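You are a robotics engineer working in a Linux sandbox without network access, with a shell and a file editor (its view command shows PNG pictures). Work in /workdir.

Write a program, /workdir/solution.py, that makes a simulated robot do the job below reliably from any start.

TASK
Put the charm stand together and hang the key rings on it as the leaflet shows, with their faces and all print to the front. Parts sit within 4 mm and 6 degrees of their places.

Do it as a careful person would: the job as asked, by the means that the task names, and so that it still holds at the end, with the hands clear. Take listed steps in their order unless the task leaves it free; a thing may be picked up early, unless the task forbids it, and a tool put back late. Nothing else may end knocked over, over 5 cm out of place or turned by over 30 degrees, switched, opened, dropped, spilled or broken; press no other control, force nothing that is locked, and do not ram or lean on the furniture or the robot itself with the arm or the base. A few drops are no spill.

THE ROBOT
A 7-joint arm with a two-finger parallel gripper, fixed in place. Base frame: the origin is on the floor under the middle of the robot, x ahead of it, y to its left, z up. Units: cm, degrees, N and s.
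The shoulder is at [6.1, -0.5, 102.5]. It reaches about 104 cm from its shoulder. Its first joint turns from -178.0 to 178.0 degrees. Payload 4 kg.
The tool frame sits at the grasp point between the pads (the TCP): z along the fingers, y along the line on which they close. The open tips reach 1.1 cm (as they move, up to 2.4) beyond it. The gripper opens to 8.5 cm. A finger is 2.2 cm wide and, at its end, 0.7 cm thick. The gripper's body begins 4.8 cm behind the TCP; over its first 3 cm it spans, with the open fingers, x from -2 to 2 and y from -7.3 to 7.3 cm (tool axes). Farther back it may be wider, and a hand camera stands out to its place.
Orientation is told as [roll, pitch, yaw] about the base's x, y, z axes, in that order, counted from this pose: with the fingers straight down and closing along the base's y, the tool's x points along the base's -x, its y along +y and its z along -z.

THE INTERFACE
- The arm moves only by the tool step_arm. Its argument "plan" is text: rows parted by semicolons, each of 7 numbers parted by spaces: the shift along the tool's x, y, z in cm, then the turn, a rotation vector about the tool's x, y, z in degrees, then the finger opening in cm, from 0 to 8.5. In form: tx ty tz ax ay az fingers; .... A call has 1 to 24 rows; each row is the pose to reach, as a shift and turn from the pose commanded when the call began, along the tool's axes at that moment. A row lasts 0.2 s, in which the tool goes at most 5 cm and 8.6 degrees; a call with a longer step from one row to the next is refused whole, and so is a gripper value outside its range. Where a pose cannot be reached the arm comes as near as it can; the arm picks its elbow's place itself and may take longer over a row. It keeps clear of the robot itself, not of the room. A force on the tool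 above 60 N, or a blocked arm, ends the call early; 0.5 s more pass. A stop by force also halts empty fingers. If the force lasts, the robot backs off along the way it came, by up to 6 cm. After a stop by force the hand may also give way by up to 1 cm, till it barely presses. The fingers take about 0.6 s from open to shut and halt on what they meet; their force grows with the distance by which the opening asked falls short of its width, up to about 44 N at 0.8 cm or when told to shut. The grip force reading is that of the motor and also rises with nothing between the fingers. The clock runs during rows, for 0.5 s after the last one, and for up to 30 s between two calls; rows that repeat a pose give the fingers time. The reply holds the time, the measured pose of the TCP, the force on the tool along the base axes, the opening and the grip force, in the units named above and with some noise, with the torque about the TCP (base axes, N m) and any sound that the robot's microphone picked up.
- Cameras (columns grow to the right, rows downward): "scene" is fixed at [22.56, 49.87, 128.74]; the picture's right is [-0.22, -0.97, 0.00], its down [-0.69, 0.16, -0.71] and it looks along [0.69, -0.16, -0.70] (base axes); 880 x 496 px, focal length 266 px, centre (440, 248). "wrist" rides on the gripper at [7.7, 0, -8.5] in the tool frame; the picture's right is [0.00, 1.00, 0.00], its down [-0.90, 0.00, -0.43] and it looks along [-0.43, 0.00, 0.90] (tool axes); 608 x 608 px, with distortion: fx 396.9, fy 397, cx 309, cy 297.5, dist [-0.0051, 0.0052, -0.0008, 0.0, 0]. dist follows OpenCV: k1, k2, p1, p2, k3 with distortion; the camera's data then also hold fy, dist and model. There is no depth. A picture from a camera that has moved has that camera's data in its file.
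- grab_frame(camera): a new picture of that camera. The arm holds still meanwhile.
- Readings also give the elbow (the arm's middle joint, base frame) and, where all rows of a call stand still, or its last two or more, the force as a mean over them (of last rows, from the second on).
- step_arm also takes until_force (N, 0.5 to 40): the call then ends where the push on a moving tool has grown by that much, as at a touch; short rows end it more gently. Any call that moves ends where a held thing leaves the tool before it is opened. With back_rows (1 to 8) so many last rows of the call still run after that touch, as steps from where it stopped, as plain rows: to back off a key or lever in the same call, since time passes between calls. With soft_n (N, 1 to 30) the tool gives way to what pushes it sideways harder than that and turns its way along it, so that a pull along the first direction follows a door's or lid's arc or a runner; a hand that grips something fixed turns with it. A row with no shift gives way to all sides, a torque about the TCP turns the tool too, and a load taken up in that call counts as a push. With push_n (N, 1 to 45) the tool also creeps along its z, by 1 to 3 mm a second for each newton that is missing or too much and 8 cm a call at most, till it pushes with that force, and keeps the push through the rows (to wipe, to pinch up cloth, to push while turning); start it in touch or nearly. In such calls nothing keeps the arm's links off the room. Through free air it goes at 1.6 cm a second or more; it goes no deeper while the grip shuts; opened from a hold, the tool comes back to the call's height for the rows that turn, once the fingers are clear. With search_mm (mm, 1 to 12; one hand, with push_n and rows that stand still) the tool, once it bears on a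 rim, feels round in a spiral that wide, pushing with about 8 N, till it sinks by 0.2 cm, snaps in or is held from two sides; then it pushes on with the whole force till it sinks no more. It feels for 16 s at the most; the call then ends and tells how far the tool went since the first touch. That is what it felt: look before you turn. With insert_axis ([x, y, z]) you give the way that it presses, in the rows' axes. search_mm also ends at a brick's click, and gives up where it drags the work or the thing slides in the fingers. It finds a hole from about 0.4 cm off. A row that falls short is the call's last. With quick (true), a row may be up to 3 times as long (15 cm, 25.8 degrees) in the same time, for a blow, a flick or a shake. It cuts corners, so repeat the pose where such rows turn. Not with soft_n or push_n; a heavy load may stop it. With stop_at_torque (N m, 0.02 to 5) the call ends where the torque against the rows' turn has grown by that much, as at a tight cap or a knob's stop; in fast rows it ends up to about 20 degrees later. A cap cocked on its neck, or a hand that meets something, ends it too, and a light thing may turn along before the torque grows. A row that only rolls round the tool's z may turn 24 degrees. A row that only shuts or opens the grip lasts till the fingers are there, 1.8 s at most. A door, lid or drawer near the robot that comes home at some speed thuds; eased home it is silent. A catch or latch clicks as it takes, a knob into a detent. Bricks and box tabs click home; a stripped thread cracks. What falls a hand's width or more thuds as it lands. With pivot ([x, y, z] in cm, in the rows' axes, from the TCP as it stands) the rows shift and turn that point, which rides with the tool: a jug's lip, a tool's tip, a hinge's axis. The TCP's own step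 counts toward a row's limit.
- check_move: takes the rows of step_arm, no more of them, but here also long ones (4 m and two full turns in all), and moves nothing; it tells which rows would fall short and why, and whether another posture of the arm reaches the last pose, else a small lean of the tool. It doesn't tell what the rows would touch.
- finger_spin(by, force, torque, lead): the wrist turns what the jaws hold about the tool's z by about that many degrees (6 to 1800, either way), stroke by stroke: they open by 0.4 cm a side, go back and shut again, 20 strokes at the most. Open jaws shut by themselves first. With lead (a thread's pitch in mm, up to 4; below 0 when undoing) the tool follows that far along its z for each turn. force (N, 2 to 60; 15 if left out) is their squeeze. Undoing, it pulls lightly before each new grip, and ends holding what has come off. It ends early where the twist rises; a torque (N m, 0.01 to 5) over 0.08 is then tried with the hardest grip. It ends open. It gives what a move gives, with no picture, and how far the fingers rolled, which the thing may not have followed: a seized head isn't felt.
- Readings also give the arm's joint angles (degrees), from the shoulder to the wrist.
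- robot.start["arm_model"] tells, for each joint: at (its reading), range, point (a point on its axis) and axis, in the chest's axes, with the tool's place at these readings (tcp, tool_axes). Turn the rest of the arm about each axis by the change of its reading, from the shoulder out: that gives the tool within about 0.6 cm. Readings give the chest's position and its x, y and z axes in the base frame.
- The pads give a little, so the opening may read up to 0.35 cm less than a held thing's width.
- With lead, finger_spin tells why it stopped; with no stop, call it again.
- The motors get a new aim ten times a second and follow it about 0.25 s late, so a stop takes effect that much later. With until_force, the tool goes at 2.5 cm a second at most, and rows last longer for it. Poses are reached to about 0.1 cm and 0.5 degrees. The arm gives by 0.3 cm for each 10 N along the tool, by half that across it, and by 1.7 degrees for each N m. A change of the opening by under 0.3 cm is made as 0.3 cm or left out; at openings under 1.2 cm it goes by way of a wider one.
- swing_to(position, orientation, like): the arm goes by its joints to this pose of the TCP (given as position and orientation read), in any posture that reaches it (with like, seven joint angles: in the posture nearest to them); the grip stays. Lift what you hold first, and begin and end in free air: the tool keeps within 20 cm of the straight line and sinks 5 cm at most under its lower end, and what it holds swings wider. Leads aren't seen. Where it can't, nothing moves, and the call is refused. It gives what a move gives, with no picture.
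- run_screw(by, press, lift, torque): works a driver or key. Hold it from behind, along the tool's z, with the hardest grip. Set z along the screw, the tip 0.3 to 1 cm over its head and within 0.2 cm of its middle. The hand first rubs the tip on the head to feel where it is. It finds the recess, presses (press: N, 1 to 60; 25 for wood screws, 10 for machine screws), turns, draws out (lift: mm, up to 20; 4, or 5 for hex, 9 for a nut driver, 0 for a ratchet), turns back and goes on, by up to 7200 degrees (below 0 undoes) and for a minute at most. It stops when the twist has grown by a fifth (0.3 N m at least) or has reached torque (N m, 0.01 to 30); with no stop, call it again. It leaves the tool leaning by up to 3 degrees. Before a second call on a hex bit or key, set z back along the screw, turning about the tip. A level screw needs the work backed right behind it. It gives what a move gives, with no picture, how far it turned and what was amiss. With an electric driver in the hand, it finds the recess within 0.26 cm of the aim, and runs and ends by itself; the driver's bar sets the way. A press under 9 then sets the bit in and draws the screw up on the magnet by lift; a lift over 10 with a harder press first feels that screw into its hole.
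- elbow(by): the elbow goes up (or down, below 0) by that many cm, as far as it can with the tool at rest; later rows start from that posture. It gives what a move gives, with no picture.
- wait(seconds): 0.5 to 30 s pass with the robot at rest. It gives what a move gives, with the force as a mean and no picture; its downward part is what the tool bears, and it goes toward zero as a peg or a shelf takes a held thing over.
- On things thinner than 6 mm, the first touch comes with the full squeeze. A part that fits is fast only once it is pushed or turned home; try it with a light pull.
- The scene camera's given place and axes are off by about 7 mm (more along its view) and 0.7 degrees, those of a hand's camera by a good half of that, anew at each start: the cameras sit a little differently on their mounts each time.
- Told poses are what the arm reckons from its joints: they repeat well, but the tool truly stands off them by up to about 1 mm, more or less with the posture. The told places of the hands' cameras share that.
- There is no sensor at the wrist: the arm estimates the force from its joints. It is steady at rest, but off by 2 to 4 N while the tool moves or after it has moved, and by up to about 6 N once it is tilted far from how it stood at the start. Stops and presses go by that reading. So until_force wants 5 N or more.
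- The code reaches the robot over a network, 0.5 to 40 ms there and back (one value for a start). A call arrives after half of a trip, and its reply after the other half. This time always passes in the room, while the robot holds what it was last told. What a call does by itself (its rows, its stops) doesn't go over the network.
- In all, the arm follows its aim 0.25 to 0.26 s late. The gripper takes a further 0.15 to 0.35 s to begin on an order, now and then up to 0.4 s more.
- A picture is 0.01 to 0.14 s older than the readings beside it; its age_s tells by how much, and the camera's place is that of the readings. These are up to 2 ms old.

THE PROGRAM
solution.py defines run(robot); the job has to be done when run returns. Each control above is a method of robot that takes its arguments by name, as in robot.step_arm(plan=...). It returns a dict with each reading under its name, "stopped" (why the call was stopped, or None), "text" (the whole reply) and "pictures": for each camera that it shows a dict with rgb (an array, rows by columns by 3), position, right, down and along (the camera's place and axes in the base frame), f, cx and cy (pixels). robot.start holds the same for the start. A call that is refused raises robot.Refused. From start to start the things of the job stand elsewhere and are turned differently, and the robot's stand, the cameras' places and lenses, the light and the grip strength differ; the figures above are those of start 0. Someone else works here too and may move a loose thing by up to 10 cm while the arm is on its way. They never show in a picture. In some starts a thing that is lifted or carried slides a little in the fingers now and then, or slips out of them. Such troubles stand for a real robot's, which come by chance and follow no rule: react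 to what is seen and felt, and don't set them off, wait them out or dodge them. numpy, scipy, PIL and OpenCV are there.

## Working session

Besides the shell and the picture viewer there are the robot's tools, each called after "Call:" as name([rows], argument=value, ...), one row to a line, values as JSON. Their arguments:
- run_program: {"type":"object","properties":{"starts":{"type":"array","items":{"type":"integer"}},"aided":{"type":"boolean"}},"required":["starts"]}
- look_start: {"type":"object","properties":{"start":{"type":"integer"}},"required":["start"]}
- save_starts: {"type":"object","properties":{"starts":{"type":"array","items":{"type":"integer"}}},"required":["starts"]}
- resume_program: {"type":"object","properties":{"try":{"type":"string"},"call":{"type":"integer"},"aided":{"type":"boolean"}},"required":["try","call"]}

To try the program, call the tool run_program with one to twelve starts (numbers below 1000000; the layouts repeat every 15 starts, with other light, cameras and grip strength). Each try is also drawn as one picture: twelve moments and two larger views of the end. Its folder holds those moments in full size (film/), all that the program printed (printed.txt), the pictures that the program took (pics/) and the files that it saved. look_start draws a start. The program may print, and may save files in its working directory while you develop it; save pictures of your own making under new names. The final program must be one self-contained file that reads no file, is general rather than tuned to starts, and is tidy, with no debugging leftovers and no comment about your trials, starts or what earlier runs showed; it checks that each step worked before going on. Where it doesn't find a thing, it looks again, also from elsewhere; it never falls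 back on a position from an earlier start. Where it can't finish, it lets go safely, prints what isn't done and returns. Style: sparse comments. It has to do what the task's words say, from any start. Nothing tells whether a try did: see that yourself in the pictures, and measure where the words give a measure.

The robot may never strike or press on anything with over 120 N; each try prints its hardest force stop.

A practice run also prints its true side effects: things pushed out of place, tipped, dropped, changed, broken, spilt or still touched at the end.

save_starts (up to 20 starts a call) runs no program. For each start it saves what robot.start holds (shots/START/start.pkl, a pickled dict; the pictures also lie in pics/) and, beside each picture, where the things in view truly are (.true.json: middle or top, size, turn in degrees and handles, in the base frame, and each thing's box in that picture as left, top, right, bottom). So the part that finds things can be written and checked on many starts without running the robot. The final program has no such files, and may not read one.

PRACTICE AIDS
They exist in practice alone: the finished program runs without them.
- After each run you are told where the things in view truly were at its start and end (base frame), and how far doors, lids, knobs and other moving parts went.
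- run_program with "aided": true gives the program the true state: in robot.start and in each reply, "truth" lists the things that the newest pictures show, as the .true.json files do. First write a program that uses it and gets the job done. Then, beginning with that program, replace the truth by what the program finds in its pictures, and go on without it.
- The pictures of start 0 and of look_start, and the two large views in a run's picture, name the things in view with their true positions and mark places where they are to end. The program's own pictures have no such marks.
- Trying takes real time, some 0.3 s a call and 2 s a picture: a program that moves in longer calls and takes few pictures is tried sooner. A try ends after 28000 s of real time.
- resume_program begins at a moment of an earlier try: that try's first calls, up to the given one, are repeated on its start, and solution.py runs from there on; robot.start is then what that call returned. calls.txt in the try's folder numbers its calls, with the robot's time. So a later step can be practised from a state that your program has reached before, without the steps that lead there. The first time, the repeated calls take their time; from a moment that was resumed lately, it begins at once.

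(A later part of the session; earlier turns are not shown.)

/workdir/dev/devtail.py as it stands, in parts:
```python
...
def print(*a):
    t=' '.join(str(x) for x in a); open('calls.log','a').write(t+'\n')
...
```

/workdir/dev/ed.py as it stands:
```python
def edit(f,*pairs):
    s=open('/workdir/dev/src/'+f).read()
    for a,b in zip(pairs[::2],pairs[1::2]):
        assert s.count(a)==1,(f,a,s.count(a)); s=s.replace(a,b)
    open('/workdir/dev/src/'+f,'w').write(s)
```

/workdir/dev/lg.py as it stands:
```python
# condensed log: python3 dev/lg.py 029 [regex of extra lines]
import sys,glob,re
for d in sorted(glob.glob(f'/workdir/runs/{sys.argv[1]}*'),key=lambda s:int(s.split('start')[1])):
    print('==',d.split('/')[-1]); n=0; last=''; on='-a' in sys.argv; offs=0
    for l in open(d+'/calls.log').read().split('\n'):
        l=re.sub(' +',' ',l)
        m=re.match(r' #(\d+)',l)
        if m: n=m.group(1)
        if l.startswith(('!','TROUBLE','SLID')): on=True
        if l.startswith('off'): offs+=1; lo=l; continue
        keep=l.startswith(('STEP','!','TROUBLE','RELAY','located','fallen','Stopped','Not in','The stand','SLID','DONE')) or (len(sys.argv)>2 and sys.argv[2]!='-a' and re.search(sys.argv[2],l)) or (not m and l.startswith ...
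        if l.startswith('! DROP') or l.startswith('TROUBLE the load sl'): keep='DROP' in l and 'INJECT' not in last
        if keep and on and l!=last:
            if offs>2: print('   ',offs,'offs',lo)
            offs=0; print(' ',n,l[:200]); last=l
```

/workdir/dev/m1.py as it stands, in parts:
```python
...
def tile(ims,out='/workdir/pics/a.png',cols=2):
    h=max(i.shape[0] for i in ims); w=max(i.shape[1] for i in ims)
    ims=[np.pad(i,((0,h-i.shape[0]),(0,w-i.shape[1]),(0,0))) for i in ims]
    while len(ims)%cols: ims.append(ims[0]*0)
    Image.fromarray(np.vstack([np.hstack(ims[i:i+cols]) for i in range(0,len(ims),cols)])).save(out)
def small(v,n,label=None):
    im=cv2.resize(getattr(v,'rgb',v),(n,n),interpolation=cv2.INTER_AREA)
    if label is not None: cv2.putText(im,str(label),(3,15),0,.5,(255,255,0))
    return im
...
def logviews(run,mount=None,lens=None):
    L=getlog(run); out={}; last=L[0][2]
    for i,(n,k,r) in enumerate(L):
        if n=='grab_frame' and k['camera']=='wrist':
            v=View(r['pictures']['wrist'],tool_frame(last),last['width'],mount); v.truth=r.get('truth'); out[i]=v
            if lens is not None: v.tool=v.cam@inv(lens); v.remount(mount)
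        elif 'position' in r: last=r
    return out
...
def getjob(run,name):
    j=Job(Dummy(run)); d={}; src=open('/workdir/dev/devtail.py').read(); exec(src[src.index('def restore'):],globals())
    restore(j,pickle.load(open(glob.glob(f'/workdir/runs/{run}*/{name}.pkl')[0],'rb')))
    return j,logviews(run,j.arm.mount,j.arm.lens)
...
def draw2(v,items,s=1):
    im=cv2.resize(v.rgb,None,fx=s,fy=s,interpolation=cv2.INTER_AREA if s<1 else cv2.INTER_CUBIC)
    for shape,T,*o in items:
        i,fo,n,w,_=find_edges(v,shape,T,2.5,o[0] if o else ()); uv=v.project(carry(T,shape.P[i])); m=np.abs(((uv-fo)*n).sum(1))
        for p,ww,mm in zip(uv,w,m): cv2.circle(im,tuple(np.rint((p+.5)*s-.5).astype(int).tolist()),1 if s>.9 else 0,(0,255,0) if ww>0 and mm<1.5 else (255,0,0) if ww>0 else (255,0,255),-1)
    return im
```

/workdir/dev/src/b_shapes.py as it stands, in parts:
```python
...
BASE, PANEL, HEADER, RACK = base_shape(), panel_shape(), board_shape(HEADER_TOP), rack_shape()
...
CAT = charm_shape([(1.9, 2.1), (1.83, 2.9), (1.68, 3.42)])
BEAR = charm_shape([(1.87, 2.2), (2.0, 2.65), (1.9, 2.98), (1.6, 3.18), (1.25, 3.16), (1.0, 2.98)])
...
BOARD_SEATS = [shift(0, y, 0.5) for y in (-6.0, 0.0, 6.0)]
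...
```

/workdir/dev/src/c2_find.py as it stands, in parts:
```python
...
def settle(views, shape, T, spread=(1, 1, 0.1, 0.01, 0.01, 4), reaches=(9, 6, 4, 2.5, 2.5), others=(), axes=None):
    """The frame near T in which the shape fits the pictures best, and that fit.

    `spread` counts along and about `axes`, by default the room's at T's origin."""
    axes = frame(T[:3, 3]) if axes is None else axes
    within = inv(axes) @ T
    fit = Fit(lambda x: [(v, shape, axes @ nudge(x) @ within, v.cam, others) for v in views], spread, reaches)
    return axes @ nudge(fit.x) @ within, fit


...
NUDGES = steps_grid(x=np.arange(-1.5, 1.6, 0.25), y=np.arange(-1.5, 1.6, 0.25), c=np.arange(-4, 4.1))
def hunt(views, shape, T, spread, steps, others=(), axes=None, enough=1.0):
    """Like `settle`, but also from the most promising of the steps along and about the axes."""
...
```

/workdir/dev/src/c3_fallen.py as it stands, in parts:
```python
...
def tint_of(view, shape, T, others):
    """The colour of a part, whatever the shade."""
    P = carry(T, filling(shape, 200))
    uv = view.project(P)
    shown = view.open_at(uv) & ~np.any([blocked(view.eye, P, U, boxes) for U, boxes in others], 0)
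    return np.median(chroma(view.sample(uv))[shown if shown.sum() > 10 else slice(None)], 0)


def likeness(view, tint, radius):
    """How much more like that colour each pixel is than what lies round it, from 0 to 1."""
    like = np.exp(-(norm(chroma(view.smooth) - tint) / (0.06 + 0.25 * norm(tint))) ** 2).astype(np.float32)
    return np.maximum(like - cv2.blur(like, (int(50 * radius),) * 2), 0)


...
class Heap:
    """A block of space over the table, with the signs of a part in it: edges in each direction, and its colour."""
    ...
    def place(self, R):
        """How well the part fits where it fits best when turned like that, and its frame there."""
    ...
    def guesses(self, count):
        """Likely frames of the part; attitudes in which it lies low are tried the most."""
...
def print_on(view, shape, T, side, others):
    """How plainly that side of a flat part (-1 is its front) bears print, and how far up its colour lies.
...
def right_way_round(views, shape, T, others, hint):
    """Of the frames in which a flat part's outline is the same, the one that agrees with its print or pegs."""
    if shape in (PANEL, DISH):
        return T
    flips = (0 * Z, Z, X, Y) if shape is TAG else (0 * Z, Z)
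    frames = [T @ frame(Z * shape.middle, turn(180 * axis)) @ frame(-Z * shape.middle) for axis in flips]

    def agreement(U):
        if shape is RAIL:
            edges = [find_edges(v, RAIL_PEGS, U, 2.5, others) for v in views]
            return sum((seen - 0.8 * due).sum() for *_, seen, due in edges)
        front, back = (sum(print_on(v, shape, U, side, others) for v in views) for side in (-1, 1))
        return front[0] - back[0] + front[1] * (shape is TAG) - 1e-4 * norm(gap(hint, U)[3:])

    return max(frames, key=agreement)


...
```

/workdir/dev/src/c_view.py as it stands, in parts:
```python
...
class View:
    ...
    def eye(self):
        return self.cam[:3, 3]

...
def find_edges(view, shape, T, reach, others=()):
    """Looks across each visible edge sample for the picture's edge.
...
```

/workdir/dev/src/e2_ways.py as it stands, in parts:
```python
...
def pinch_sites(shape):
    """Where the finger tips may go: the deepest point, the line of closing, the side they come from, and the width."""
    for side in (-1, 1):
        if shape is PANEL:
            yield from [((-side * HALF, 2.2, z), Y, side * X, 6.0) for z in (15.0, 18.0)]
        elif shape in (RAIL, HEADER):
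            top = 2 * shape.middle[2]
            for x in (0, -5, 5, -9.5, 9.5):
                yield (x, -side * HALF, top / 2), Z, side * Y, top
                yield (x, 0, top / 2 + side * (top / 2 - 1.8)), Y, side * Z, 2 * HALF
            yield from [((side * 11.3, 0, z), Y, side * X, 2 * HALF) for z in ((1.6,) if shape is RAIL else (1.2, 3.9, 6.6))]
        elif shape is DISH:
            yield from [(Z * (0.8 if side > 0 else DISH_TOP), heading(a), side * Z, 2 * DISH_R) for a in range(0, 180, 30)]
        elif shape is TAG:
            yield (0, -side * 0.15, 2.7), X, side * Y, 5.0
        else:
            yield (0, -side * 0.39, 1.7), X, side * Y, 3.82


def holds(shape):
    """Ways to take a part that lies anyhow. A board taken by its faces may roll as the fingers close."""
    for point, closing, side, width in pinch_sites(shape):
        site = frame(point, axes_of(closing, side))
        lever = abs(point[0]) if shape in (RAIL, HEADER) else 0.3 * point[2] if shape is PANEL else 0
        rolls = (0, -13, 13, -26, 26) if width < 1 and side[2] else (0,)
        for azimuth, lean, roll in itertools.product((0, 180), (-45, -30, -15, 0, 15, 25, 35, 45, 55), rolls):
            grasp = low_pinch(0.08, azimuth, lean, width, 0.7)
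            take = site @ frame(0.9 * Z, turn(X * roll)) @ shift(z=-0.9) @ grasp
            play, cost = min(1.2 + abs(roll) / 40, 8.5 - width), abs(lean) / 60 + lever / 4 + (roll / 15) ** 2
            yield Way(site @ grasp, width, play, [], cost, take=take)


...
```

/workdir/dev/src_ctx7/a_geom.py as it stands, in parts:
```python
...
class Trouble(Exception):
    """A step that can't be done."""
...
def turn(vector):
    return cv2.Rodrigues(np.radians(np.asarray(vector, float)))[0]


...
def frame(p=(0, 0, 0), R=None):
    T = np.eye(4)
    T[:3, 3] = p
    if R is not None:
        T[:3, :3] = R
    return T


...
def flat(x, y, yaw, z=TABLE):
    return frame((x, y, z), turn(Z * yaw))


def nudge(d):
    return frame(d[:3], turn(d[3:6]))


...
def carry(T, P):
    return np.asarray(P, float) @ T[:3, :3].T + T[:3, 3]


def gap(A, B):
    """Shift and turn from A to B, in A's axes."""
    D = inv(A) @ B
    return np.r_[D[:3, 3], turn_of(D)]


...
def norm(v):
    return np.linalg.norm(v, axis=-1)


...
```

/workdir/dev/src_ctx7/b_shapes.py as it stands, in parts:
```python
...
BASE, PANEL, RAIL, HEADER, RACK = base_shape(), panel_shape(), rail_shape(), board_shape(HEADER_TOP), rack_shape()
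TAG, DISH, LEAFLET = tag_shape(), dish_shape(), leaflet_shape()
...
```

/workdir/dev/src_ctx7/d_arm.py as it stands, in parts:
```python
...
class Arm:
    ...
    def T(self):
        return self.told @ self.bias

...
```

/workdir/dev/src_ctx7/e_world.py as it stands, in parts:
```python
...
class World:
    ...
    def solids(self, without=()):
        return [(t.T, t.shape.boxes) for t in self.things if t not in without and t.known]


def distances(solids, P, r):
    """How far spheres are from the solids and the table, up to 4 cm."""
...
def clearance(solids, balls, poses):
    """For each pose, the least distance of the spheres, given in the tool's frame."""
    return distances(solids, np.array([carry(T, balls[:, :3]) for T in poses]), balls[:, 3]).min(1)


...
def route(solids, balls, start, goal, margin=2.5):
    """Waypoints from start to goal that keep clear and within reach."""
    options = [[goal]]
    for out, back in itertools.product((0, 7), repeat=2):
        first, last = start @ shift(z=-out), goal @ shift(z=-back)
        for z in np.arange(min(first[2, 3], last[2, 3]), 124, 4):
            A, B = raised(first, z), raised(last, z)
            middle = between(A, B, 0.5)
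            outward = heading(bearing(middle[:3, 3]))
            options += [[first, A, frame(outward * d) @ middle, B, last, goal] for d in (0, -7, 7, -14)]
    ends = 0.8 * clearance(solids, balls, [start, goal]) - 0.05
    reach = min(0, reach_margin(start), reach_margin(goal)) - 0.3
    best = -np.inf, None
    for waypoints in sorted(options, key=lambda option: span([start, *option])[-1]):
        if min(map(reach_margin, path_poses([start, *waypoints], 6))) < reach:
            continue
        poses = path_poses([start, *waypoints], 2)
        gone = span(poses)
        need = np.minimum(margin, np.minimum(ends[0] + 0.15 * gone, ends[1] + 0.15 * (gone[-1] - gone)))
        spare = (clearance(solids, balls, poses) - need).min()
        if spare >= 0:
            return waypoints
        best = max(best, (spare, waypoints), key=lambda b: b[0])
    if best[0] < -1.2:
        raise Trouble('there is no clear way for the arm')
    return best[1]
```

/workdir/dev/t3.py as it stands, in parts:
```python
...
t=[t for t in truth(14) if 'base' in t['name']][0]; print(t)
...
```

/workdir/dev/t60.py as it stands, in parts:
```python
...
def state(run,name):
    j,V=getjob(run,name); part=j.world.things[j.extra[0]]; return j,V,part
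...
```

Call:
run_program(starts=[143,144,145,146,147,148], aided=true)

```text
start 143: the program ran to its end; ended at 855 s after 379 calls; force stops 0; side effects: none; picture: runs/030_start143/film.png
truly, at the start (base frame, cm): slotted stand base middle [65.7, 33.0, 75.2], turned -44.0 degrees; stepped side panel middle [76.6, 17.6, 85.4], turned -39.0 degrees; stepped side panel middle [82.4, 12.8, 85.4], turned -39.0 degrees; peg rail middle [52.6, 49.8, 76.1], turned 47.0 degrees; peg rail middle [48.2, 53.9, 76.1], turned 47.0 degrees; header sign middle [42.8, 58.9, 78.4], turned 47.0 degrees; price tag middle [72.3, 6.3, 76.5], turned -12.0 degrees; pink clay dish middle [67.7, -5.0, 75.1], turned 126.0 degrees; green clay dish middle [101.3, 13.1, 75.1], turned -131.0 degrees; orange cat key ring middle [43.4, 20.7, 77.3], turned -35.0 degrees; green cat key ring middle [58.5, 9.9, 77.3], turned -35.0 degrees; orange cat key ring middle [48.4, 17.1, 77.3], turned -35.0 degrees; green cat key ring middle [53.5, 13.5, 77.3], turned -35.0 degrees; blue bear key ring middle [51.9, 22.0, 77.3], turned -35.0 degrees; yellow bear key ring middle [56.9, 18.4, 77.3], turned -35.0 degrees; blue bear key ring middle [62.0, 14.8, 77.3], turned -35.0 degrees
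truly, at the end (base frame, cm): slotted stand base middle [62.9, 31.4, 75.2], turned -24.0 degrees; stepped side panel middle [74.3, 29.6, 85.4], turned -24.0 degrees; stepped side panel middle [53.9, 38.8, 85.4], turned -24.0 degrees; peg rail middle [52.6, 49.9, 76.1], turned 47.0 degrees; peg rail middle [43.7, 56.2, 76.3], turned 47.0 degrees; header sign middle [42.9, 58.9, 78.4], turned 47.0 degrees; price tag middle [72.3, 6.3, 76.5], turned -12.0 degrees; pink clay dish middle [67.7, -5.0, 75.1], turned 126.0 degrees; orange cat key ring middle [43.4, 20.7, 77.3], turned -35.0 degrees; green cat key ring middle [58.5, 9.9, 77.3], turned -35.0 degrees; orange cat key ring middle [48.4, 17.1, 77.3], turned -35.0 degrees; green cat key ring middle [53.5, 13.5, 77.3], turned -35.0 degrees; blue bear key ring middle [51.9, 22.0, 77.3], turned -35.0 degrees; yellow bear key ring middle [56.9, 18.4, 77.3], turned -35.0 degrees; blue bear key ring middle [62.0, 14.8, 77.3], turned -35.0 degrees; yellow bear key ring middle [46.8, 25.6, 77.3], turned -35.0 degrees

start 144: the program ran to its end; ended at 1089 s after 448 calls; force stops 0; side effects: none; picture: runs/030_start144/film.png
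truly, at the start (base frame, cm): slotted stand base middle [56.2, 38.9, 75.2], turned -3.0 degrees; stepped side panel middle [75.0, 25.1, 85.4], turned -48.0 degrees; stepped side panel middle [80.1, 19.4, 85.4], turned -48.0 degrees; peg rail middle [33.8, 46.8, 76.1], turned 44.0 degrees; peg rail middle [29.6, 51.2, 76.1], turned 44.0 degrees; header sign middle [24.6, 56.5, 78.4], turned 44.0 degrees; price tag middle [61.6, 8.7, 76.5], turned -23.0 degrees; pink clay dish middle [70.5, -6.5, 75.1], turned 152.0 degrees; green clay dish middle [82.9, 8.2, 75.1], turned -160.0 degrees; orange cat key ring middle [26.8, 26.3, 77.3], turned -48.0 degrees; green cat key ring middle [39.2, 12.5, 77.3], turned -48.0 degrees; orange cat key ring middle [30.9, 21.7, 77.3], turned -48.0 degrees; green cat key ring middle [35.1, 17.1, 77.3], turned -48.0 degrees; blue bear key ring middle [35.4, 25.7, 77.3], turned -48.0 degrees; yellow bear key ring middle [39.5, 21.1, 77.3], turned -48.0 degrees; blue bear key ring middle [43.7, 16.5, 77.3], turned -48.0 degrees
truly, at the end (base frame, cm): slotted stand base middle [57.2, 38.0, 75.2], turned 13.0 degrees; stepped side panel middle [67.4, 43.4, 85.4], turned 13.0 degrees; stepped side panel middle [45.6, 38.4, 85.4], turned 13.0 degrees; peg rail middle [33.6, 46.9, 76.1], turned 43.0 degrees; peg rail middle [26.8, 55.3, 76.3], turned 45.0 degrees; header sign middle [24.5, 56.6, 78.4], turned 43.0 degrees; price tag middle [61.6, 8.7, 76.5], turned -23.0 degrees; pink clay dish middle [70.5, -6.5, 75.1], turned 152.0 degrees; green clay dish middle [82.9, 8.2, 75.1], turned -160.0 degrees; orange cat key ring middle [26.8, 26.3, 77.3], turned -48.0 degrees; green cat key ring middle [39.2, 12.5, 77.3], turned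 -48.0 degrees; orange cat key ring middle [30.9, 21.7, 77.3], turned -48.0 degrees; green cat key ring middle [35.1, 17.1, 77.3], turned -48.0 degrees; blue bear key ring middle [35.4, 25.7, 77.3], turned -48.0 degrees; yellow bear key ring middle [39.5, 21.1, 77.3], turned -48.0 degrees; blue bear key ring middle [43.7, 16.5, 77.3], turned -48.0 degrees

start 145: the program ran to its end; ended at 1083 s after 544 calls; force stops 0; side effects: none; picture: runs/030_start145/film.png
truly, at the start (base frame, cm): slotted stand base middle [66.3, 41.8, 75.2], turned 166.0 degrees; stepped side panel middle [82.4, 21.9, 85.4], turned -77.0 degrees; stepped side panel middle [84.1, 14.5, 85.4], turned -77.0 degrees; peg rail middle [44.4, 49.7, 76.1], turned 43.0 degrees; peg rail middle [40.3, 54.1, 76.1], turned 43.0 degrees; header sign middle [35.3, 59.5, 78.4], turned 43.0 degrees; price tag middle [73.0, 7.7, 76.5], turned -62.0 degrees; pink clay dish middle [67.0, 0.7, 75.1], turned -153.0 degrees; green clay dish middle [76.8, -6.2, 75.1], turned 99.0 degrees; orange cat key ring middle [44.2, 24.4, 77.3], turned -47.0 degrees; green cat key ring middle [56.9, 10.8, 77.3], turned -47.0 degrees; orange cat key ring middle [48.4, 19.8, 77.3], turned -47.0 degrees; green cat key ring middle [52.7, 15.3, 77.3], turned -47.0 degrees; blue bear key ring middle [52.8, 23.9, 77.3], turned -47.0 degrees; yellow bear key ring middle [57.0, 19.4, 77.3], turned -47.0 degrees; blue bear key ring middle [61.3, 14.9, 77.3], turned -47.0 degrees
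truly, at the end (base frame, cm): slotted stand base middle [66.0, 39.8, 75.2], turned -4.0 degrees; stepped side panel middle [77.4, 42.0, 85.4], turned -4.0 degrees; stepped side panel middle [55.1, 43.5, 85.4], turned -4.0 degrees; peg rail middle [66.2, 42.4, 95.2], turned -4.0 degrees; peg rail middle [66.0, 38.5, 86.4], turned -4.0 degrees; header sign middle [65.6, 45.2, 97.1], turned -2.0 degrees; price tag middle [73.0, 7.7, 76.5], turned -62.0 degrees; pink clay dish middle [67.0, 0.7, 75.1], turned -153.0 degrees; green clay dish middle [76.8, -6.2, 75.1], turned 99.0 degrees; orange cat key ring middle [44.2, 24.4, 77.3], turned -47.0 degrees; green cat key ring middle [56.9, 10.8, 77.3], turned -47.0 degrees; orange cat key ring middle [48.4, 19.8, 77.3], turned -47.0 degrees; green cat key ring middle [52.7, 15.3, 77.3], turned -47.0 degrees; blue bear key ring middle [52.8, 23.9, 77.3], turned -47.0 degrees; yellow bear key ring middle [57.0, 19.4, 77.3], turned -47.0 degrees; blue bear key ring middle [61.3, 14.9, 77.3], turned -47.0 degrees

start 146: the program ran to its end; ended at 447 s after 220 calls; force stops 0; side effects: none; picture: runs/030_start146/film.png
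truly, at the start (base frame, cm): slotted stand base middle [62.3, 33.5, 75.2], turned 133.0 degrees; stepped side panel middle [86.0, 31.2, 85.4], turned -48.0 degrees; stepped side panel middle [91.0, 25.6, 85.4], turned -48.0 degrees; peg rail middle [39.9, 43.2, 76.1], turned 21.0 degrees; peg rail middle [37.7, 48.8, 76.1], turned 21.0 degrees; header sign middle [35.0, 55.7, 78.4], turned 21.0 degrees; price tag middle [78.1, 19.9, 76.5], turned -70.0 degrees; pink clay dish middle [72.9, 8.9, 75.1], turned -91.0 degrees; green clay dish middle [74.6, -7.4, 75.1], turned -120.0 degrees; orange cat key ring middle [45.0, 24.1, 77.3], turned -53.0 degrees; green cat key ring middle [56.2, 9.2, 77.3], turned -53.0 degrees; orange cat key ring middle [48.7, 19.1, 77.3], turned -53.0 degrees; green cat key ring middle [52.5, 14.2, 77.3], turned -53.0 degrees; blue bear key ring middle [53.5, 22.8, 77.3], turned -53.0 degrees; yellow bear key ring middle [57.3, 17.8, 77.3], turned -53.0 degrees; blue bear key ring middle [61.0, 12.9, 77.3], turned -53.0 degrees
truly, at the end (base frame, cm): slotted stand base middle [65.3, 38.1, 75.2], turned -15.0 degrees; stepped side panel middle [76.9, 38.0, 85.4], turned -15.0 degrees; stepped side panel middle [55.3, 43.9, 85.4], turned -15.0 degrees; peg rail middle [38.2, 47.4, 76.8], turned 23.0 degrees; peg rail middle [65.0, 36.8, 86.4], turned -15.0 degrees; header sign middle [35.0, 55.7, 78.4], turned 21.0 degrees; price tag middle [78.1, 19.9, 76.5], turned -70.0 degrees; pink clay dish middle [72.9, 8.9, 75.1], turned -91.0 degrees; green clay dish middle [74.6, -7.4, 75.1], turned -120.0 degrees; orange cat key ring middle [45.0, 24.1, 77.3], turned -53.0 degrees; green cat key ring middle [56.2, 9.2, 77.3], turned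 -53.0 degrees; orange cat key ring middle [48.7, 19.1, 77.3], turned -53.0 degrees; green cat key ring middle [52.5, 14.2, 77.3], turned -53.0 degrees; blue bear key ring middle [53.5, 22.8, 77.3], turned -53.0 degrees; yellow bear key ring middle [57.3, 17.8, 77.3], turned -53.0 degrees; blue bear key ring middle [61.0, 12.9, 77.3], turned -53.0 degrees

start 147: the program ran to its end; ended at 359 s after 165 calls; force stops 0; side effects: none; picture: runs/030_start147/film.png
truly, at the start (base frame, cm): slotted stand base middle [65.3, 41.8, 75.2], turned -49.0 degrees; stepped side panel middle [74.8, 20.4, 85.4], turned -26.0 degrees; stepped side panel middle [81.6, 17.0, 85.4], turned -26.0 degrees; peg rail middle [46.1, 48.1, 76.1], turned 48.0 degrees; peg rail middle [41.7, 52.2, 76.1], turned 48.0 degrees; header sign middle [36.3, 57.1, 78.4], turned 48.0 degrees; price tag middle [69.3, 9.0, 76.5], turned -6.0 degrees; pink clay dish middle [76.3, -2.0, 75.1], turned -163.0 degrees; green clay dish middle [53.7, 29.6, 75.1], turned 95.0 degrees; orange cat key ring middle [34.2, 24.1, 77.3], turned -37.0 degrees; green cat key ring middle [49.1, 12.9, 77.3], turned -37.0 degrees; orange cat key ring middle [39.1, 20.4, 77.3], turned -37.0 degrees; green cat key ring middle [44.1, 16.6, 77.3], turned -37.0 degrees; blue bear key ring middle [42.8, 25.1, 77.3], turned -37.0 degrees; yellow bear key ring middle [47.7, 21.4, 77.3], turned -37.0 degrees; blue bear key ring middle [52.7, 17.7, 77.3], turned -37.0 degrees
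truly, at the end (base frame, cm): slotted stand base middle [62.4, 40.9, 75.2], turned -14.0 degrees; stepped side panel middle [74.0, 41.2, 85.4], turned -14.0 degrees; stepped side panel middle [52.3, 46.5, 85.5], turned -14.0 degrees; peg rail middle [62.1, 39.7, 86.4], turned -14.0 degrees; peg rail middle [48.9, 54.5, 76.8], turned -1.0 degrees; header sign middle [36.2, 57.2, 78.4], turned 48.0 degrees; price tag middle [69.3, 9.0, 76.5], turned -6.0 degrees; pink clay dish middle [76.3, -2.0, 75.1], turned -163.0 degrees; green clay dish middle [53.7, 29.6, 75.1], turned 95.0 degrees; orange cat key ring middle [34.2, 24.1, 77.3], turned -37.0 degrees; green cat key ring middle [49.1, 12.9, 77.3], turned -37.0 degrees; orange cat key ring middle [39.1, 20.4, 77.3], turned -37.0 degrees; green cat key ring middle [44.1, 16.6, 77.3], turned -37.0 degrees; blue bear key ring middle [42.8, 25.1, 77.3], turned -37.0 degrees; yellow bear key ring middle [47.7, 21.4, 77.3], turned -37.0 degrees; blue bear key ring middle [52.7, 17.7, 77.3], turned -37.0 degrees

start 148: the program ran to its end; ended at 558 s after 282 calls; force stops 0; side effects: none; picture: runs/030_start148/film.png
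truly, at the start (base frame, cm): slotted stand base middle [71.5, 28.0, 75.2], turned -127.0 degrees; stepped side panel middle [75.6, 6.4, 85.4], turned -42.0 degrees; stepped side panel middle [81.2, 1.3, 85.4], turned -42.0 degrees; peg rail middle [48.4, 34.0, 76.1], turned 51.0 degrees; peg rail middle [43.8, 37.8, 76.1], turned 51.0 degrees; header sign middle [38.1, 42.4, 78.4], turned 51.0 degrees; price tag middle [70.0, -8.8, 76.5], turned -51.0 degrees; pink clay dish middle [73.8, -18.7, 75.1], turned -19.0 degrees; green clay dish middle [89.3, -4.4, 75.1], turned 52.0 degrees; orange cat key ring middle [41.0, 12.5, 77.3], turned -43.0 degrees; green cat key ring middle [54.6, -0.2, 77.3], turned -43.0 degrees; orange cat key ring middle [45.6, 8.2, 77.3], turned -43.0 degrees; green cat key ring middle [50.1, 4.0, 77.3], turned -43.0 degrees; blue bear key ring middle [49.7, 12.6, 77.3], turned -43.0 degrees; yellow bear key ring middle [54.2, 8.4, 77.3], turned -43.0 degrees; blue bear key ring middle [58.7, 4.1, 77.3], turned -43.0 degrees
truly, at the end (base frame, cm): slotted stand base middle [65.5, 26.2, 75.2], turned -32.0 degrees; stepped side panel middle [76.6, 22.8, 85.4], turned -32.0 degrees; stepped side panel middle [57.6, 34.7, 85.4], turned -32.0 degrees; peg rail middle [66.9, 28.5, 95.2], turned -32.0 degrees; peg rail middle [64.8, 25.1, 86.4], turned -32.0 degrees; header sign middle [68.5, 32.4, 97.0], turned -27.0 degrees; price tag middle [70.0, -8.8, 76.5], turned -51.0 degrees; pink clay dish middle [73.8, -18.7, 75.1], turned -19.0 degrees; green clay dish middle [89.3, -4.4, 75.1], turned 52.0 degrees; orange cat key ring middle [41.0, 12.5, 77.3], turned -43.0 degrees; green cat key ring middle [54.6, -0.2, 77.3], turned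 -43.0 degrees; orange cat key ring middle [45.6, 8.2, 77.3], turned -43.0 degrees; green cat key ring middle [50.1, 4.0, 77.3], turned -43.0 degrees; blue bear key ring middle [49.7, 12.6, 77.3], turned -43.0 degrees; yellow bear key ring middle [54.2, 8.4, 77.3], turned -43.0 degrees; blue bear key ring middle [58.7, 4.1, 77.3], turned -43.0 degrees
```

```bash
cd /workdir; for s in 143 144; do python3 dev/lg.py 030_start$s 'rest|held' | head -24 | cut -c1-130; done;  python3 dev/lg.py 030_start146 'rest|held' | head -32 | cut -c1-130; python3 dev/lg.py 030_start147 'rest|held' | head -20 | cut -c1-130
```

```text
== 030_start143
  91 ! INJECT rail
  101 fallen [0.61 0.61 0.61 0.61 0.61] 0.89
  101 located rail [43.6 56. 76.5] axes up [ 0.01 -0.13 0.99]
  101 STEP rail 0.29 tilt 0 0.9 1.8
  110 ! posture
  117 held [-0.03 0.06 0.03 -0.19 0.16 -0.15] 0.88
    7 offs off [-0.03 0.06 1.61 0.31 -0.04 -0.04]
  139 ! again
    14 offs off [-0.04 -0.05 1.67 -0.36 -0.12 -0.14]
  172 TROUBLE the rail does not go in
    7 offs off [ 0.01 0.08 1.56 0.14 0.1 -0.26]
  191 ! again
    14 offs off [-0.07 0.08 1.63 -0.02 0.1 -0.03]
  224 TROUBLE the rail does not go in
    7 offs off [-0.13 0.19 1.58 0.06 0.08 -0.14]
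  243 ! again
    15 offs off [-0.05 0.06 1.55 -0. -0.01 0.17]
  278 TROUBLE the rail does not go in
  300 fallen [0.59 0.58 0.58 0.58 0.57] 0.79
  300 located rail [43.8 55.8 76.3] axes up [0.01 0.09 1. ]
  300 STEP rail 0.18 tilt 0 0.9 4.0
  309 ! posture
  313 TROUBLE the rail is not where it was
== 030_start144
  74 ! INJECT rail
  91 fallen [0.65 0.65] 0.88
  91 located rail [26.1 54.8 76.6] axes up [ 0. -0.14 0.99]
  91 STEP rail 0.3 tilt 0 0.9 1.8
  105 held [ 0.09 0.08 0.01 -0.21 0.15 0.09] 0.87
    7 offs off [ 0.01 -0.06 1.44 -0.21 -0.04 0.47]
  127 ! again
    14 offs off [-0.09 -0.05 1.53 -0.26 0.16 0.14]
  160 TROUBLE the rail does not go in
    7 offs off [-0.04 -0.03 1.49 0.05 -0.04 0.52]
  179 ! again
    14 offs off [-0.03 0. 1.49 -0.22 -0. 0.25]
  212 TROUBLE the rail does not go in
    7 offs off [-0.04 -0.04 1.41 0.01 -0.04 0.76]
  231 ! again
    14 offs off [-0.03 0. 1.51 -0.04 0.08 0.6 ]
  264 TROUBLE the rail does not go in
  286 fallen [0.62 0.62 0.61 0.59 0.52] 0.74
  286 located rail [26.3 55.1 77.2] axes up [ 0.02 -0.12 0.99]
  286 STEP rail 0.3 tilt 0 0.9 4.0
  297 TROUBLE the rail is not where it was
  314 fallen [0.64 0.62 0.62 0.6 0.6 ] 0.77
  314 located rail [26.4 55.2 77. ] axes up [ 0.03 -0.13 0.99]
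== 030_start146
  107 ! INJECT rail
  117 fallen [0.67 0.67 0.67 0.67 0.64] 0.9
  117 located rail [40.4 36.2 76.8] axes up [0.1 0.02 0.99]
  117 STEP rail 1.2 tilt 18 0.9 0.2
  124 held [ 0.06 -0.03 0.09 -0.19 -0.04 -0.07] 0.92
  135 STEP rail 1.3 tilt 34 0.9 0.1
  142 held [ 0.01 -0.02 0.03 0.17 -0.2 0.04] 0.88
  146 ! INJECT rail
  156 fallen [0.38 0.36 0.36 0.32 0.32] 0.54
  186 fallen [0.32 0.3 0.25 0.24 0.1 ] 0.48
  195 fallen [0.31 0.3 0.27 0.27 0.23] 0.41
  204 fallen [0.38 0.32 0.29 0.27 0.27] 0.53
  213 fallen [0.23 0.18 0.16 0.16 0.15] 0.28
  213 TROUBLE the rail is not found
  213 TROUBLE there is no rail for it
  219 Not in place: rail, header, pink dish, green dish, price tag, orange key ring, green key ring, orange key ring, green key ri
  219 DONE
== 030_start147
  84 ! INJECT rail
  94 fallen [0.67 0.67 0.67 0.67 0.6 ] 0.92
  94 located rail [44.4 52.3 76.8] axes up [-0. -0.92 0.39]
  94 rest -4.62
  94 STEP rail 0.86 tilt 18 0.9 0.2
  108 held [ 0.06 -0. -0.02 0.01 -0.07 0.03] 0.92
  130 fallen [0.75] 0.95
  130 located rail [44.3 52.3 76.8] axes up [-0.02 -0.93 0.37]
  130 rest 0.4
  130 RELAY rail 3.2 [-9.4 -0.4 1.6] [0.42 0.91 0. ] [[0.0, 0.0, -1.0], [0.0, 1.0, 0.0]]
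  137 held [-0.05 0.03 -0.04 0.01 0.07 0.19] 3.2
  141 ! INJECT rail
  158 fallen [0.63 0.6 0.56 0.56 0.56] 0.91
  158 located rail [48.8 54.5 76.8] axes up [-0.09 -0.09 -0.99]
  158 rest 1.0
  158 RELAY rail 0.9 [0.1 0. 0.9] [0.5 0. 0.87] [[0.0, 0.0, -1.0], [0.0, 1.0, 0.0]]
  158 TROUBLE there is no clear way for the arm
  158 rest 1.0
  158 RELAY rail 0.9 [0.1 0. 0.9] [0.5 0. 0.87] [[0.0, 0.0, -1.0], [0.0, 1.0, 0.0]]
```

```bash
cd /workdir && for s in 145 148; do python3 dev/lg.py 030_start$s 'rest|held' | grep -v fallen | awk '!s[substr($0,7)]++' | head -50 | cut -c1-130; done; cat > dev/t62.py <<'EOF'
exec(open('/workdir/dev/m1.py').read())
ims=[]
for a in sys.argv[1:]:
    run,ks=a.split(':'); V=logviews(run)
    for k in ks.split(','):
        k=max(i for i in V if i<=int(k)); ims.append(small(V[k],380,run[-3:]+' %d'%k))
tile(ims,cols=min(4,len(ims)))
EOF
python3 dev/t62.py 030_start146:151,154,157 030_start143:102
```

```text
== 030_start145
  23 TROUBLE the base is not where it was
  60 STEP side panel 0.8 tilt 60 0.9 0.2
  74 held [-0.01 -0. 0.02 -0.23 0.05 -0.11] 0.93
  88 STEP side panel 1.5 tilt 50 0.9 0.0
  95 held [-0.03 0.01 -0.04 0.11 -0.04 -0.22] 0.87
  109 STEP rail 0.25 tilt 10 0.9 0.5
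  123 held [ 0.02 0.03 0. -0.02 0.26 -0.16] 0.93
  127 ! INJECT rail
  137 located rail [39.6 52.8 75.7] axes up [0.04 0.73 0.68]
  137 STEP rail 0.21 tilt 15 0.9 4.3
  144 held [-0.09 0.25 0.04 -0.45 -0.19 0.3 ] 0.93
  155 STEP rail 1.43 tilt 26 0.9 0.1
  162 held [-0.03 -0.02 0.01 -0.25 -0.05 -0.09] 0.87
  178 located rail [38.4 57.4 76.4] axes up [ 0.04 0.55 -0.84]
  178 rest 0.19
  178 RELAY rail 3.2 [-9.4 0.2 1.6] [ 0.26 -0.97 0. ] [[0.0, 0.0, 1.0], [0.0, -1.0, 0.0]]
  187 ! posture
  197 held [ 0. 0.1 0.08 -0.12 -0.03 -0.16] 3.24
  201 SLID
  214 located rail [65.4 43.9 95.4] axes up [-0. 1. -0.02]
  223 held [-0.02 0.03 0.06 -0.21 0. 0.08] 0.87
  234 STEP header 1.3 tilt 34 0.9 0.1
  241 held [-0.06 0.03 0.03 0.32 0.17 0.05] 0.93
  245 ! INJECT header
  255 located header [30.7 58.4 75.5] axes up [-0.01 -0.96 -0.29]
  255 rest 1.06
  255 RELAY header 7.800000000000001 [0.6 0.5 3.9] [0.42 0.91 0. ] [[0.0, 0.0, -1.0], [0.0, 1.0, 0.0]]
  262 held [-0.14 -0.03 0.1 -0.14 -0.35 -0.09] 7.8
  279 located header [65.4 44.6 97.2] axes up [-0. -1. -0.1]
  279 rest 0.39
  279 RELAY header 0.9 [-11.8 0. 1.2] [1. 0. 0.] [[0.0, 0.0, 1.0], [0.0, -1.0, 0.0]]
  293 held [ 0.02 0.01 0.02 0. -0.02 -0.09] 0.87
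  318 located header [65.4 44.5 97.1] axes up [-0.01 1. 0.09]
  318 STEP header 0.19 tilt 45 0.9 4.8
  327 TROUBLE the header was not gripped
  335 located header [65.5 44.8 97.1] axes up [-0.01 1. 0.09]
  335 STEP header 0.17 tilt 30 0.9 5.8
  359 located header [65.5 45.3 97.1] axes up [-0.01 1. 0.1 ]
  359 STEP header 0.22 tilt 35 0.9 5.8
  376 located header [65.7 45.9 97.1] axes up [-0. 1.07 0.18]
  376 STEP header 0.33 tilt 30 0.9 3.5
  438 located header [63.7 55.7 74.2] axes up [ 0.01 -1. 0. ]
  438 rest 0.58
  438 RELAY header 7.800000000000001 [0.9 0.1 3.9] [0.71 0.71 0. ] [[0.0, 0.0, -1.0], [0.0, 1.0, 0.0]]
  445 held [-0.13 0.09 0.23 0.1 0.07 0.07] 7.8
  462 located header [65.3 44.5 97.2] axes up [-0. -1. -0.1]
  476 held [ 0.02 0.05 -0.06 0.11 -0.04 0.03] 0.93
  501 located header [65.4 44.6 97.1] axes up [-0.01 1. 0.09]
  501 STEP header 0.24 tilt 35 0.9 4.6
== 030_start148
  61 SLID
  76 STEP rail 0.31 tilt 10 0.9 0.5
  83 held [ 0.02 -0.03 -0.03 0.03 0.08 0.05] 0.87
  84  #84 step_ until_force=25 t=168 p=[42.63, 38.36, 81.93] w=0.00 F=[-1, 0, -1] q= stopped in row 8: the held thing left the too
  84 ! DROP rail [42.9 38.6 78. ]
  93 located rail [43.8 37.7 76. ] axes up [-0. 0.01 1. ]
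  93 STEP rail 0.52 tilt 0 0.9 1.8
  100 held [-0.06 0.04 0.24 0.29 -0.06 0.03] 0.87
  112 STEP rail 1.43 tilt 26 0.9 0.1
  119 held [ 0.06 0.04 0.04 0.12 0.17 -0. ] 0.87
  123 ! INJECT rail
  133 located rail [48.3 34.4 76. ] axes up [-0. -0. 1.]
  147 held [ 0.04 0.05 -0.04 0.03 0.06 -0.15] 0.87
  159 STEP header 1.3 tilt 34 0.9 0.1
  166 held [-0.02 0. -0.01 0.13 -0.22 -0.22] 0.91
  170 ! INJECT header
  180 located header [41.6 39.3 76. ] axes up [ 0. 1. -0.01]
  180 rest 1.06
  180 RELAY header 7.800000000000001 [ 0.6 -0.5 3.9] [ 0.42 -0.91 0. ] [[0.0, 0.0, 1.0], [0.0, -1.0, 0.0]]
  187 held [-0.01 -0.02 0. -0.17 -0.16 0.1 ] 7.81
  205 located header [67.2 30.7 97.1] axes up [-0. 1. 0.09]
  205 STEP header 0.2 tilt 45 0.9 4.8
  216 TROUBLE the header was not gripped
  224 located header [67.3 30.9 97. ] axes up [-0. 1. 0.09]
  224 STEP header 0.21 tilt 35 0.9 4.6
  243 located header [67.4 31. 97.1] axes up [-0. 1. 0.11]
  243 STEP header 0.22 tilt 35 0.9 5.8
  262 located header [67.5 31.1 97.5] axes up [-0.01 1.06 0.22]
  262 STEP header 0.51 tilt 45 0.9 1.8
  280 located header [68.2 31.2 97.7] axes up [-0.01 2.02 0.64]
  280 STEP header 0.13 tilt 55 0.9 6.2
  280 TROUBLE there is no clear way for the arm
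  280 DONE
```

View /workdir/pics/a.png

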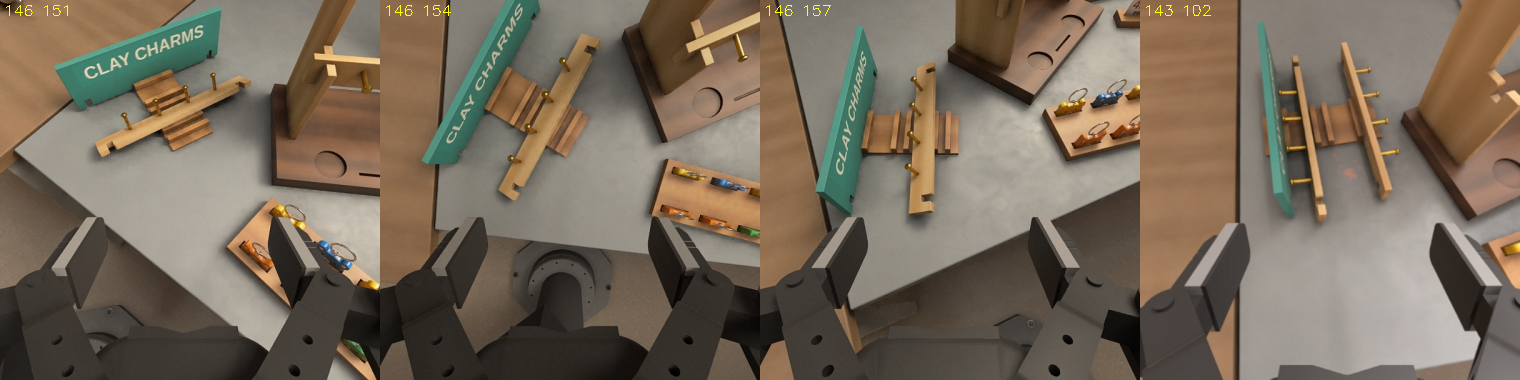

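```bash
cd /workdir && python3 - <<'EOF'
exec(open('dev/ed.py').read())
edit('c2_find.py',"""    return axes @ nudge(fit.x) @ within, fit
""","""    return nudge(gap(np.eye(4), axes @ nudge(fit.x) @ within)), fit
""")
edit('c3_fallen.py',"""    flips = (0 * Z, Z, X, Y) if shape is TAG else (0 * Z, Z)
""","""    flips = (0 * Z, Z) if shape in (CAT, BEAR) else (0 * Z, Z, X, Y)
""",
"""        if shape is RAIL:
            edges = [find_edges(v, RAIL_PEGS, U, 2.5, others) for v in views]
            return sum((seen - 0.8 * due).sum() for *_, seen, due in edges)
        front, back = (sum(print_on(v, shape, U, side, others) for v in views) for side in (-1, 1))
        return front[0] - back[0] + front[1] * (shape is TAG) - 1e-4 * norm(gap(hint, U)[3:])
""","""        details = {RAIL: (RAIL, RAIL_PEGS), HEADER: (HEADER,)}.get(shape, ())
        edges = [find_edges(v, detail, U, 2.5, others) for v in views for detail in details]
        front, back = (sum(print_on(v, shape, U, side, others) for v in views) * (shape is not RAIL) for side in (-1, 1))
        print('  flip', round(sum((seen - 0.8 * due).sum() for *_, seen, due in edges)), round(front[0] - back[0], 2))
        return (sum((seen - 0.8 * due).sum() for *_, seen, due in edges) / 100
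                + front[0] - back[0] + front[1] * (shape is TAG) - 1e-4 * norm(gap(hint, U)[3:]))
""")
edit('e2_ways.py',"for x in (0, -5, 5, -9.5, 9.5):","for x in (0, -5, 5, -9.5, 9.5) + (-2, 2) * (shape is HEADER):",
"if width < 1 and side[2] else (0,)","if shape is RAIL and side[2] else (0,)")
edit('e_world.py',"""        spare = (clearance(solids, balls, poses) - need).min()
        if spare >= 0:
            return waypoints
        best = max(best, (spare, waypoints), key=lambda b: b[0])
    if best[0] < -1.2:
        raise Trouble('there is no clear way for the arm')
    return best[1]
""","""        room = clearance(solids, balls, poses)
        if (room - need).min() >= 0:
            return waypoints
        if room.min() > min(0.5, *ends) - 0.3:
            best = max(best, (np.minimum(room - need, 0).min(), waypoints), key=lambda b: b[0])
    if best[1] is None:
        raise Trouble('there is no clear way for the arm')
    return best[1]
""")
EOF
cat > dev/t68.py <<'EOF'
exec(open('/workdir/dev/t60.py').read().split("if __name__")[0])
import re
for d in sorted(glob.glob('/workdir/runs/0[23][09]*/L*.pkl')):
    run,name=d.split('/')[-2],d.split('/')[-1][:-4]
    if name in('L4','L5','L6','L7','L8','L9') and '145' not in run or len(name)>2: continue
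    j,V,part=state(run,name); n=[int(l.split()[-1]) for l in open(f'/workdir/runs/{run}/calls.log') if l.startswith('SAVED '+name+' ')][0]
    vs=[V[i] for i in sorted(V) if i<=n+1][-3:]; others=j.world.solids([part]); T=nudge(gap(np.eye(4),part.T))
    print(run,name,part.name,end=' '); _p=print; print=lambda *a:_p(*a[1:],end=' | ')
    U=right_way_round(vs,part.shape,T,others,T); print=_p; print(gap(T,U)[3:].round())
EOF
python3 dev/t68.py 2>&1 | cut -c1-150
```

```text
029_start143 L0 rail 197 0.0 | -13 0.0 | -22 0.0 | 56 0.0 | [0. 0. 0.]
029_start143 L1 rail 77 0.0 | -97 -0.0 | -197 -0.0 | -56 0.0 | [0. 0. 0.]
029_start143 L2 rail 190 0.0 | 162 0.0 | 40 0.0 | 7 0.0 | [0. 0. 0.]
029_start143 L3 rail -124 0.0 | -54 0.0 | -74 0.0 | -103 0.0 | [  0.   0. 180.]
029_start144 L0 rail 191 0.0 | 38 0.0 | -32 0.0 | 104 0.0 | [0. 0. 0.]
029_start145 L0 rail 12 -0.0 | 210 0.0 | 92 0.0 | -54 -0.0 | [  0.   0. 180.]
029_start146 L0 rail 167 0.0 | 140 0.0 | 58 0.0 | -4 0.0 | [0. 0. 0.]
029_start146 L1 rail 159 0.0 | 114 0.0 | 42 0.0 | -20 0.0 | [0. 0. 0.]
030_start143 L0 rail 67 0.0 | -57 0.0 | 5 0.0 | 157 0.0 | [  0. 180.   0.]
030_start143 L1 rail 77 0.0 | -85 0.0 | -77 0.0 | 105 0.0 | [ -0. 180.   0.]
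030_start143 L2 rail 83 0.0 | -84 0.0 | -87 0.0 | 85 0.0 | [0. 0. 0.]
030_start143 L3 rail 75 0.0 | -89 0.0 | -77 0.0 | 91 0.0 | [ -0. 180.   0.]
030_start144 L0 rail 106 0.0 | -26 0.0 | 37 0.0 | 196 0.0 | [  0. 180.   0.]
030_start144 L1 rail 73 0.0 | -33 0.0 | 6 0.0 | 172 0.0 | [  0. 180.   0.]
030_start144 L2 rail 85 0.0 | -26 0.0 | 26 0.0 | 187 0.0 | [  0. 180.   0.]
030_start145 L0 rail 209 0.0 | 12 -0.0 | -51 -0.0 | 93 0.0 | [0. 0. 0.]
030_start145 L1 rail 139 0.0 | 41 -0.0 | -39 -0.0 | 70 0.0 | [0. 0. 0.]
030_start145 L2 rail 178 0.0 | 43 -0.0 | -28 -0.0 | 71 0.0 | [0. 0. 0.]
030_start145 L3 header 109 0.3 | 109 -0.3 | 29 -0.3 | 29 0.3 | [0. 0. 0.]
030_start145 L4 header 189 0.18 | 189 -0.17 | 101 -0.18 | 101 0.17 | [0. 0. 0.]
030_start145 L5 header 173 0.3 | 173 -0.3 | 70 -0.3 | 70 0.3 | [0. 0. 0.]
030_start145 L6 header 177 0.3 | 177 -0.3 | 83 -0.3 | 83 0.3 | [0. 0. 0.]
030_start145 L7 header 187 0.3 | 187 -0.3 | 96 -0.3 | 96 0.3 | [0. 0. 0.]
030_start145 L8 header -83 0.3 | -82 -0.3 | -160 -0.3 | -160 0.3 | [0. 0. 0.]
030_start145 L9 header -130 0.1 | -130 -0.1 | -168 -0.1 | -168 0.1 | [0. 0. 0.]
030_start146 L0 rail 241 0.0 | 33 0.0 | -7 0.0 | 109 0.0 | [0. 0. 0.]
030_start147 L0 rail 150 0.0 | 120 0.0 | 36 0.0 | -45 0.0 | [0. 0. 0.]
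030_start147 L1 rail 185 0.0 | 155 0.0 | 57 0.0 | 3 0.0 | [0. 0. 0.]
030_start147 L2 rail 195 0.0 | 123 -0.0 | 51 -0.0 | 102 0.0 | [0. 0. 0.]
030_start148 L0 rail 201 0.0 | -16 -0.0 | -9 -0.0 | 56 0.0 | [0. 0. 0.]
030_start148 L1 rail 194 0.0 | -24 -0.0 | -5 -0.0 | 65 0.0 | [0. 0. 0.]
030_start148 L2 header 151 0.3 | 151 -0.3 | 68 -0.3 | 68 0.3 | [0. 0. 0.]
030_start148 L3 header 164 0.3 | 164 -0.3 | 75 -0.3 | 75 0.3 | [0. 0. 0.]
```

```bash
cd /workdir && cat > dev/t69.py <<'EOF'
exec(open('/workdir/dev/t60.py').read().split("if __name__")[0])
j,V=getjob('030_start146','end'); vs=[V[k] for k in (151,154,157)]
part=[b for b in j.boards if b.local is None][0]; things=[t for t in j.world.things if t.local is not None]
others=[(t.T,t.shape.boxes) for t in things]
seat=j.board_block.T@BOARD_SEATS[0]
for k in V:
    if 135<k<150: print(k,tint_of(V[k],RAIL,seat,others).round(2))
tint=tint_of(V[[k for k in V if 135<k<150][0]],RAIL,seat,others)
mid=carry(seat,RAIL.middle)*(1,1,0)+Z*75
H=Heap(vs,RAIL,tint,mid,things)
U=flat(38.2,47.4,23,76.8)@frame(R=turn(X*-78))@frame(-RAIL.middle); T,fit=hunt(vs,RAIL,U,(.5,.5,.5,8,8,8),NUDGES,others,frame(carry(U,RAIL.middle))); print(fit.share,fit.snugness,gap(U,T).round(1),H.place(T[:3,:3])[0], distances(others,carry(T,RAIL.outline),0).min())
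for G in H.guesses(8): print(H.place(G[:3,:3])[0].round(1),gap(T,G).round(1))
tile([draw2(v,[(RAIL,T,others)],1)[100:400,100:500] for v in vs]+[cv2.cvtColor((255*likeness(vs[1],tint,13)).astype(np.uint8),8)[100:400,100:500]],cols=4)
EOF
python3 dev/t69.py
```

```text
136 [ 0.1   0.01 -0.11]
140 [ 0.26  0.05 -0.31]
144 [ 0.26  0.04 -0.31]
0.5342962210290043 0.4088613919708355 [-0.  -0.3 -0.8 -6.4  0.2  0. ] 45.975 -0.6094972984890519
52.2 [  -0.    -0.1    0.5   -4.2  127.8 -122.2]
52.1 [ 0.   0.2  0.5 80.7  2.3 -0.4]
52.0 [   1.1    0.2   -0.2    1.7 -137.2  112.7]
51.3 [  -1.    -0.     0.6   -5.7  133.3 -114. ]
50.5 [-1.4 -0.2  0.7 94.8 -0.  -1.5]
50.5 [  -0.    -0.4    0.2   -0.9 -131.9  119.2]
50.1 [ 22.5  -6.5   9.6 134.8  28.1   6.3]
50.0 [ 20.7  -6.9  10.  158.8  32.7  30.4]
```

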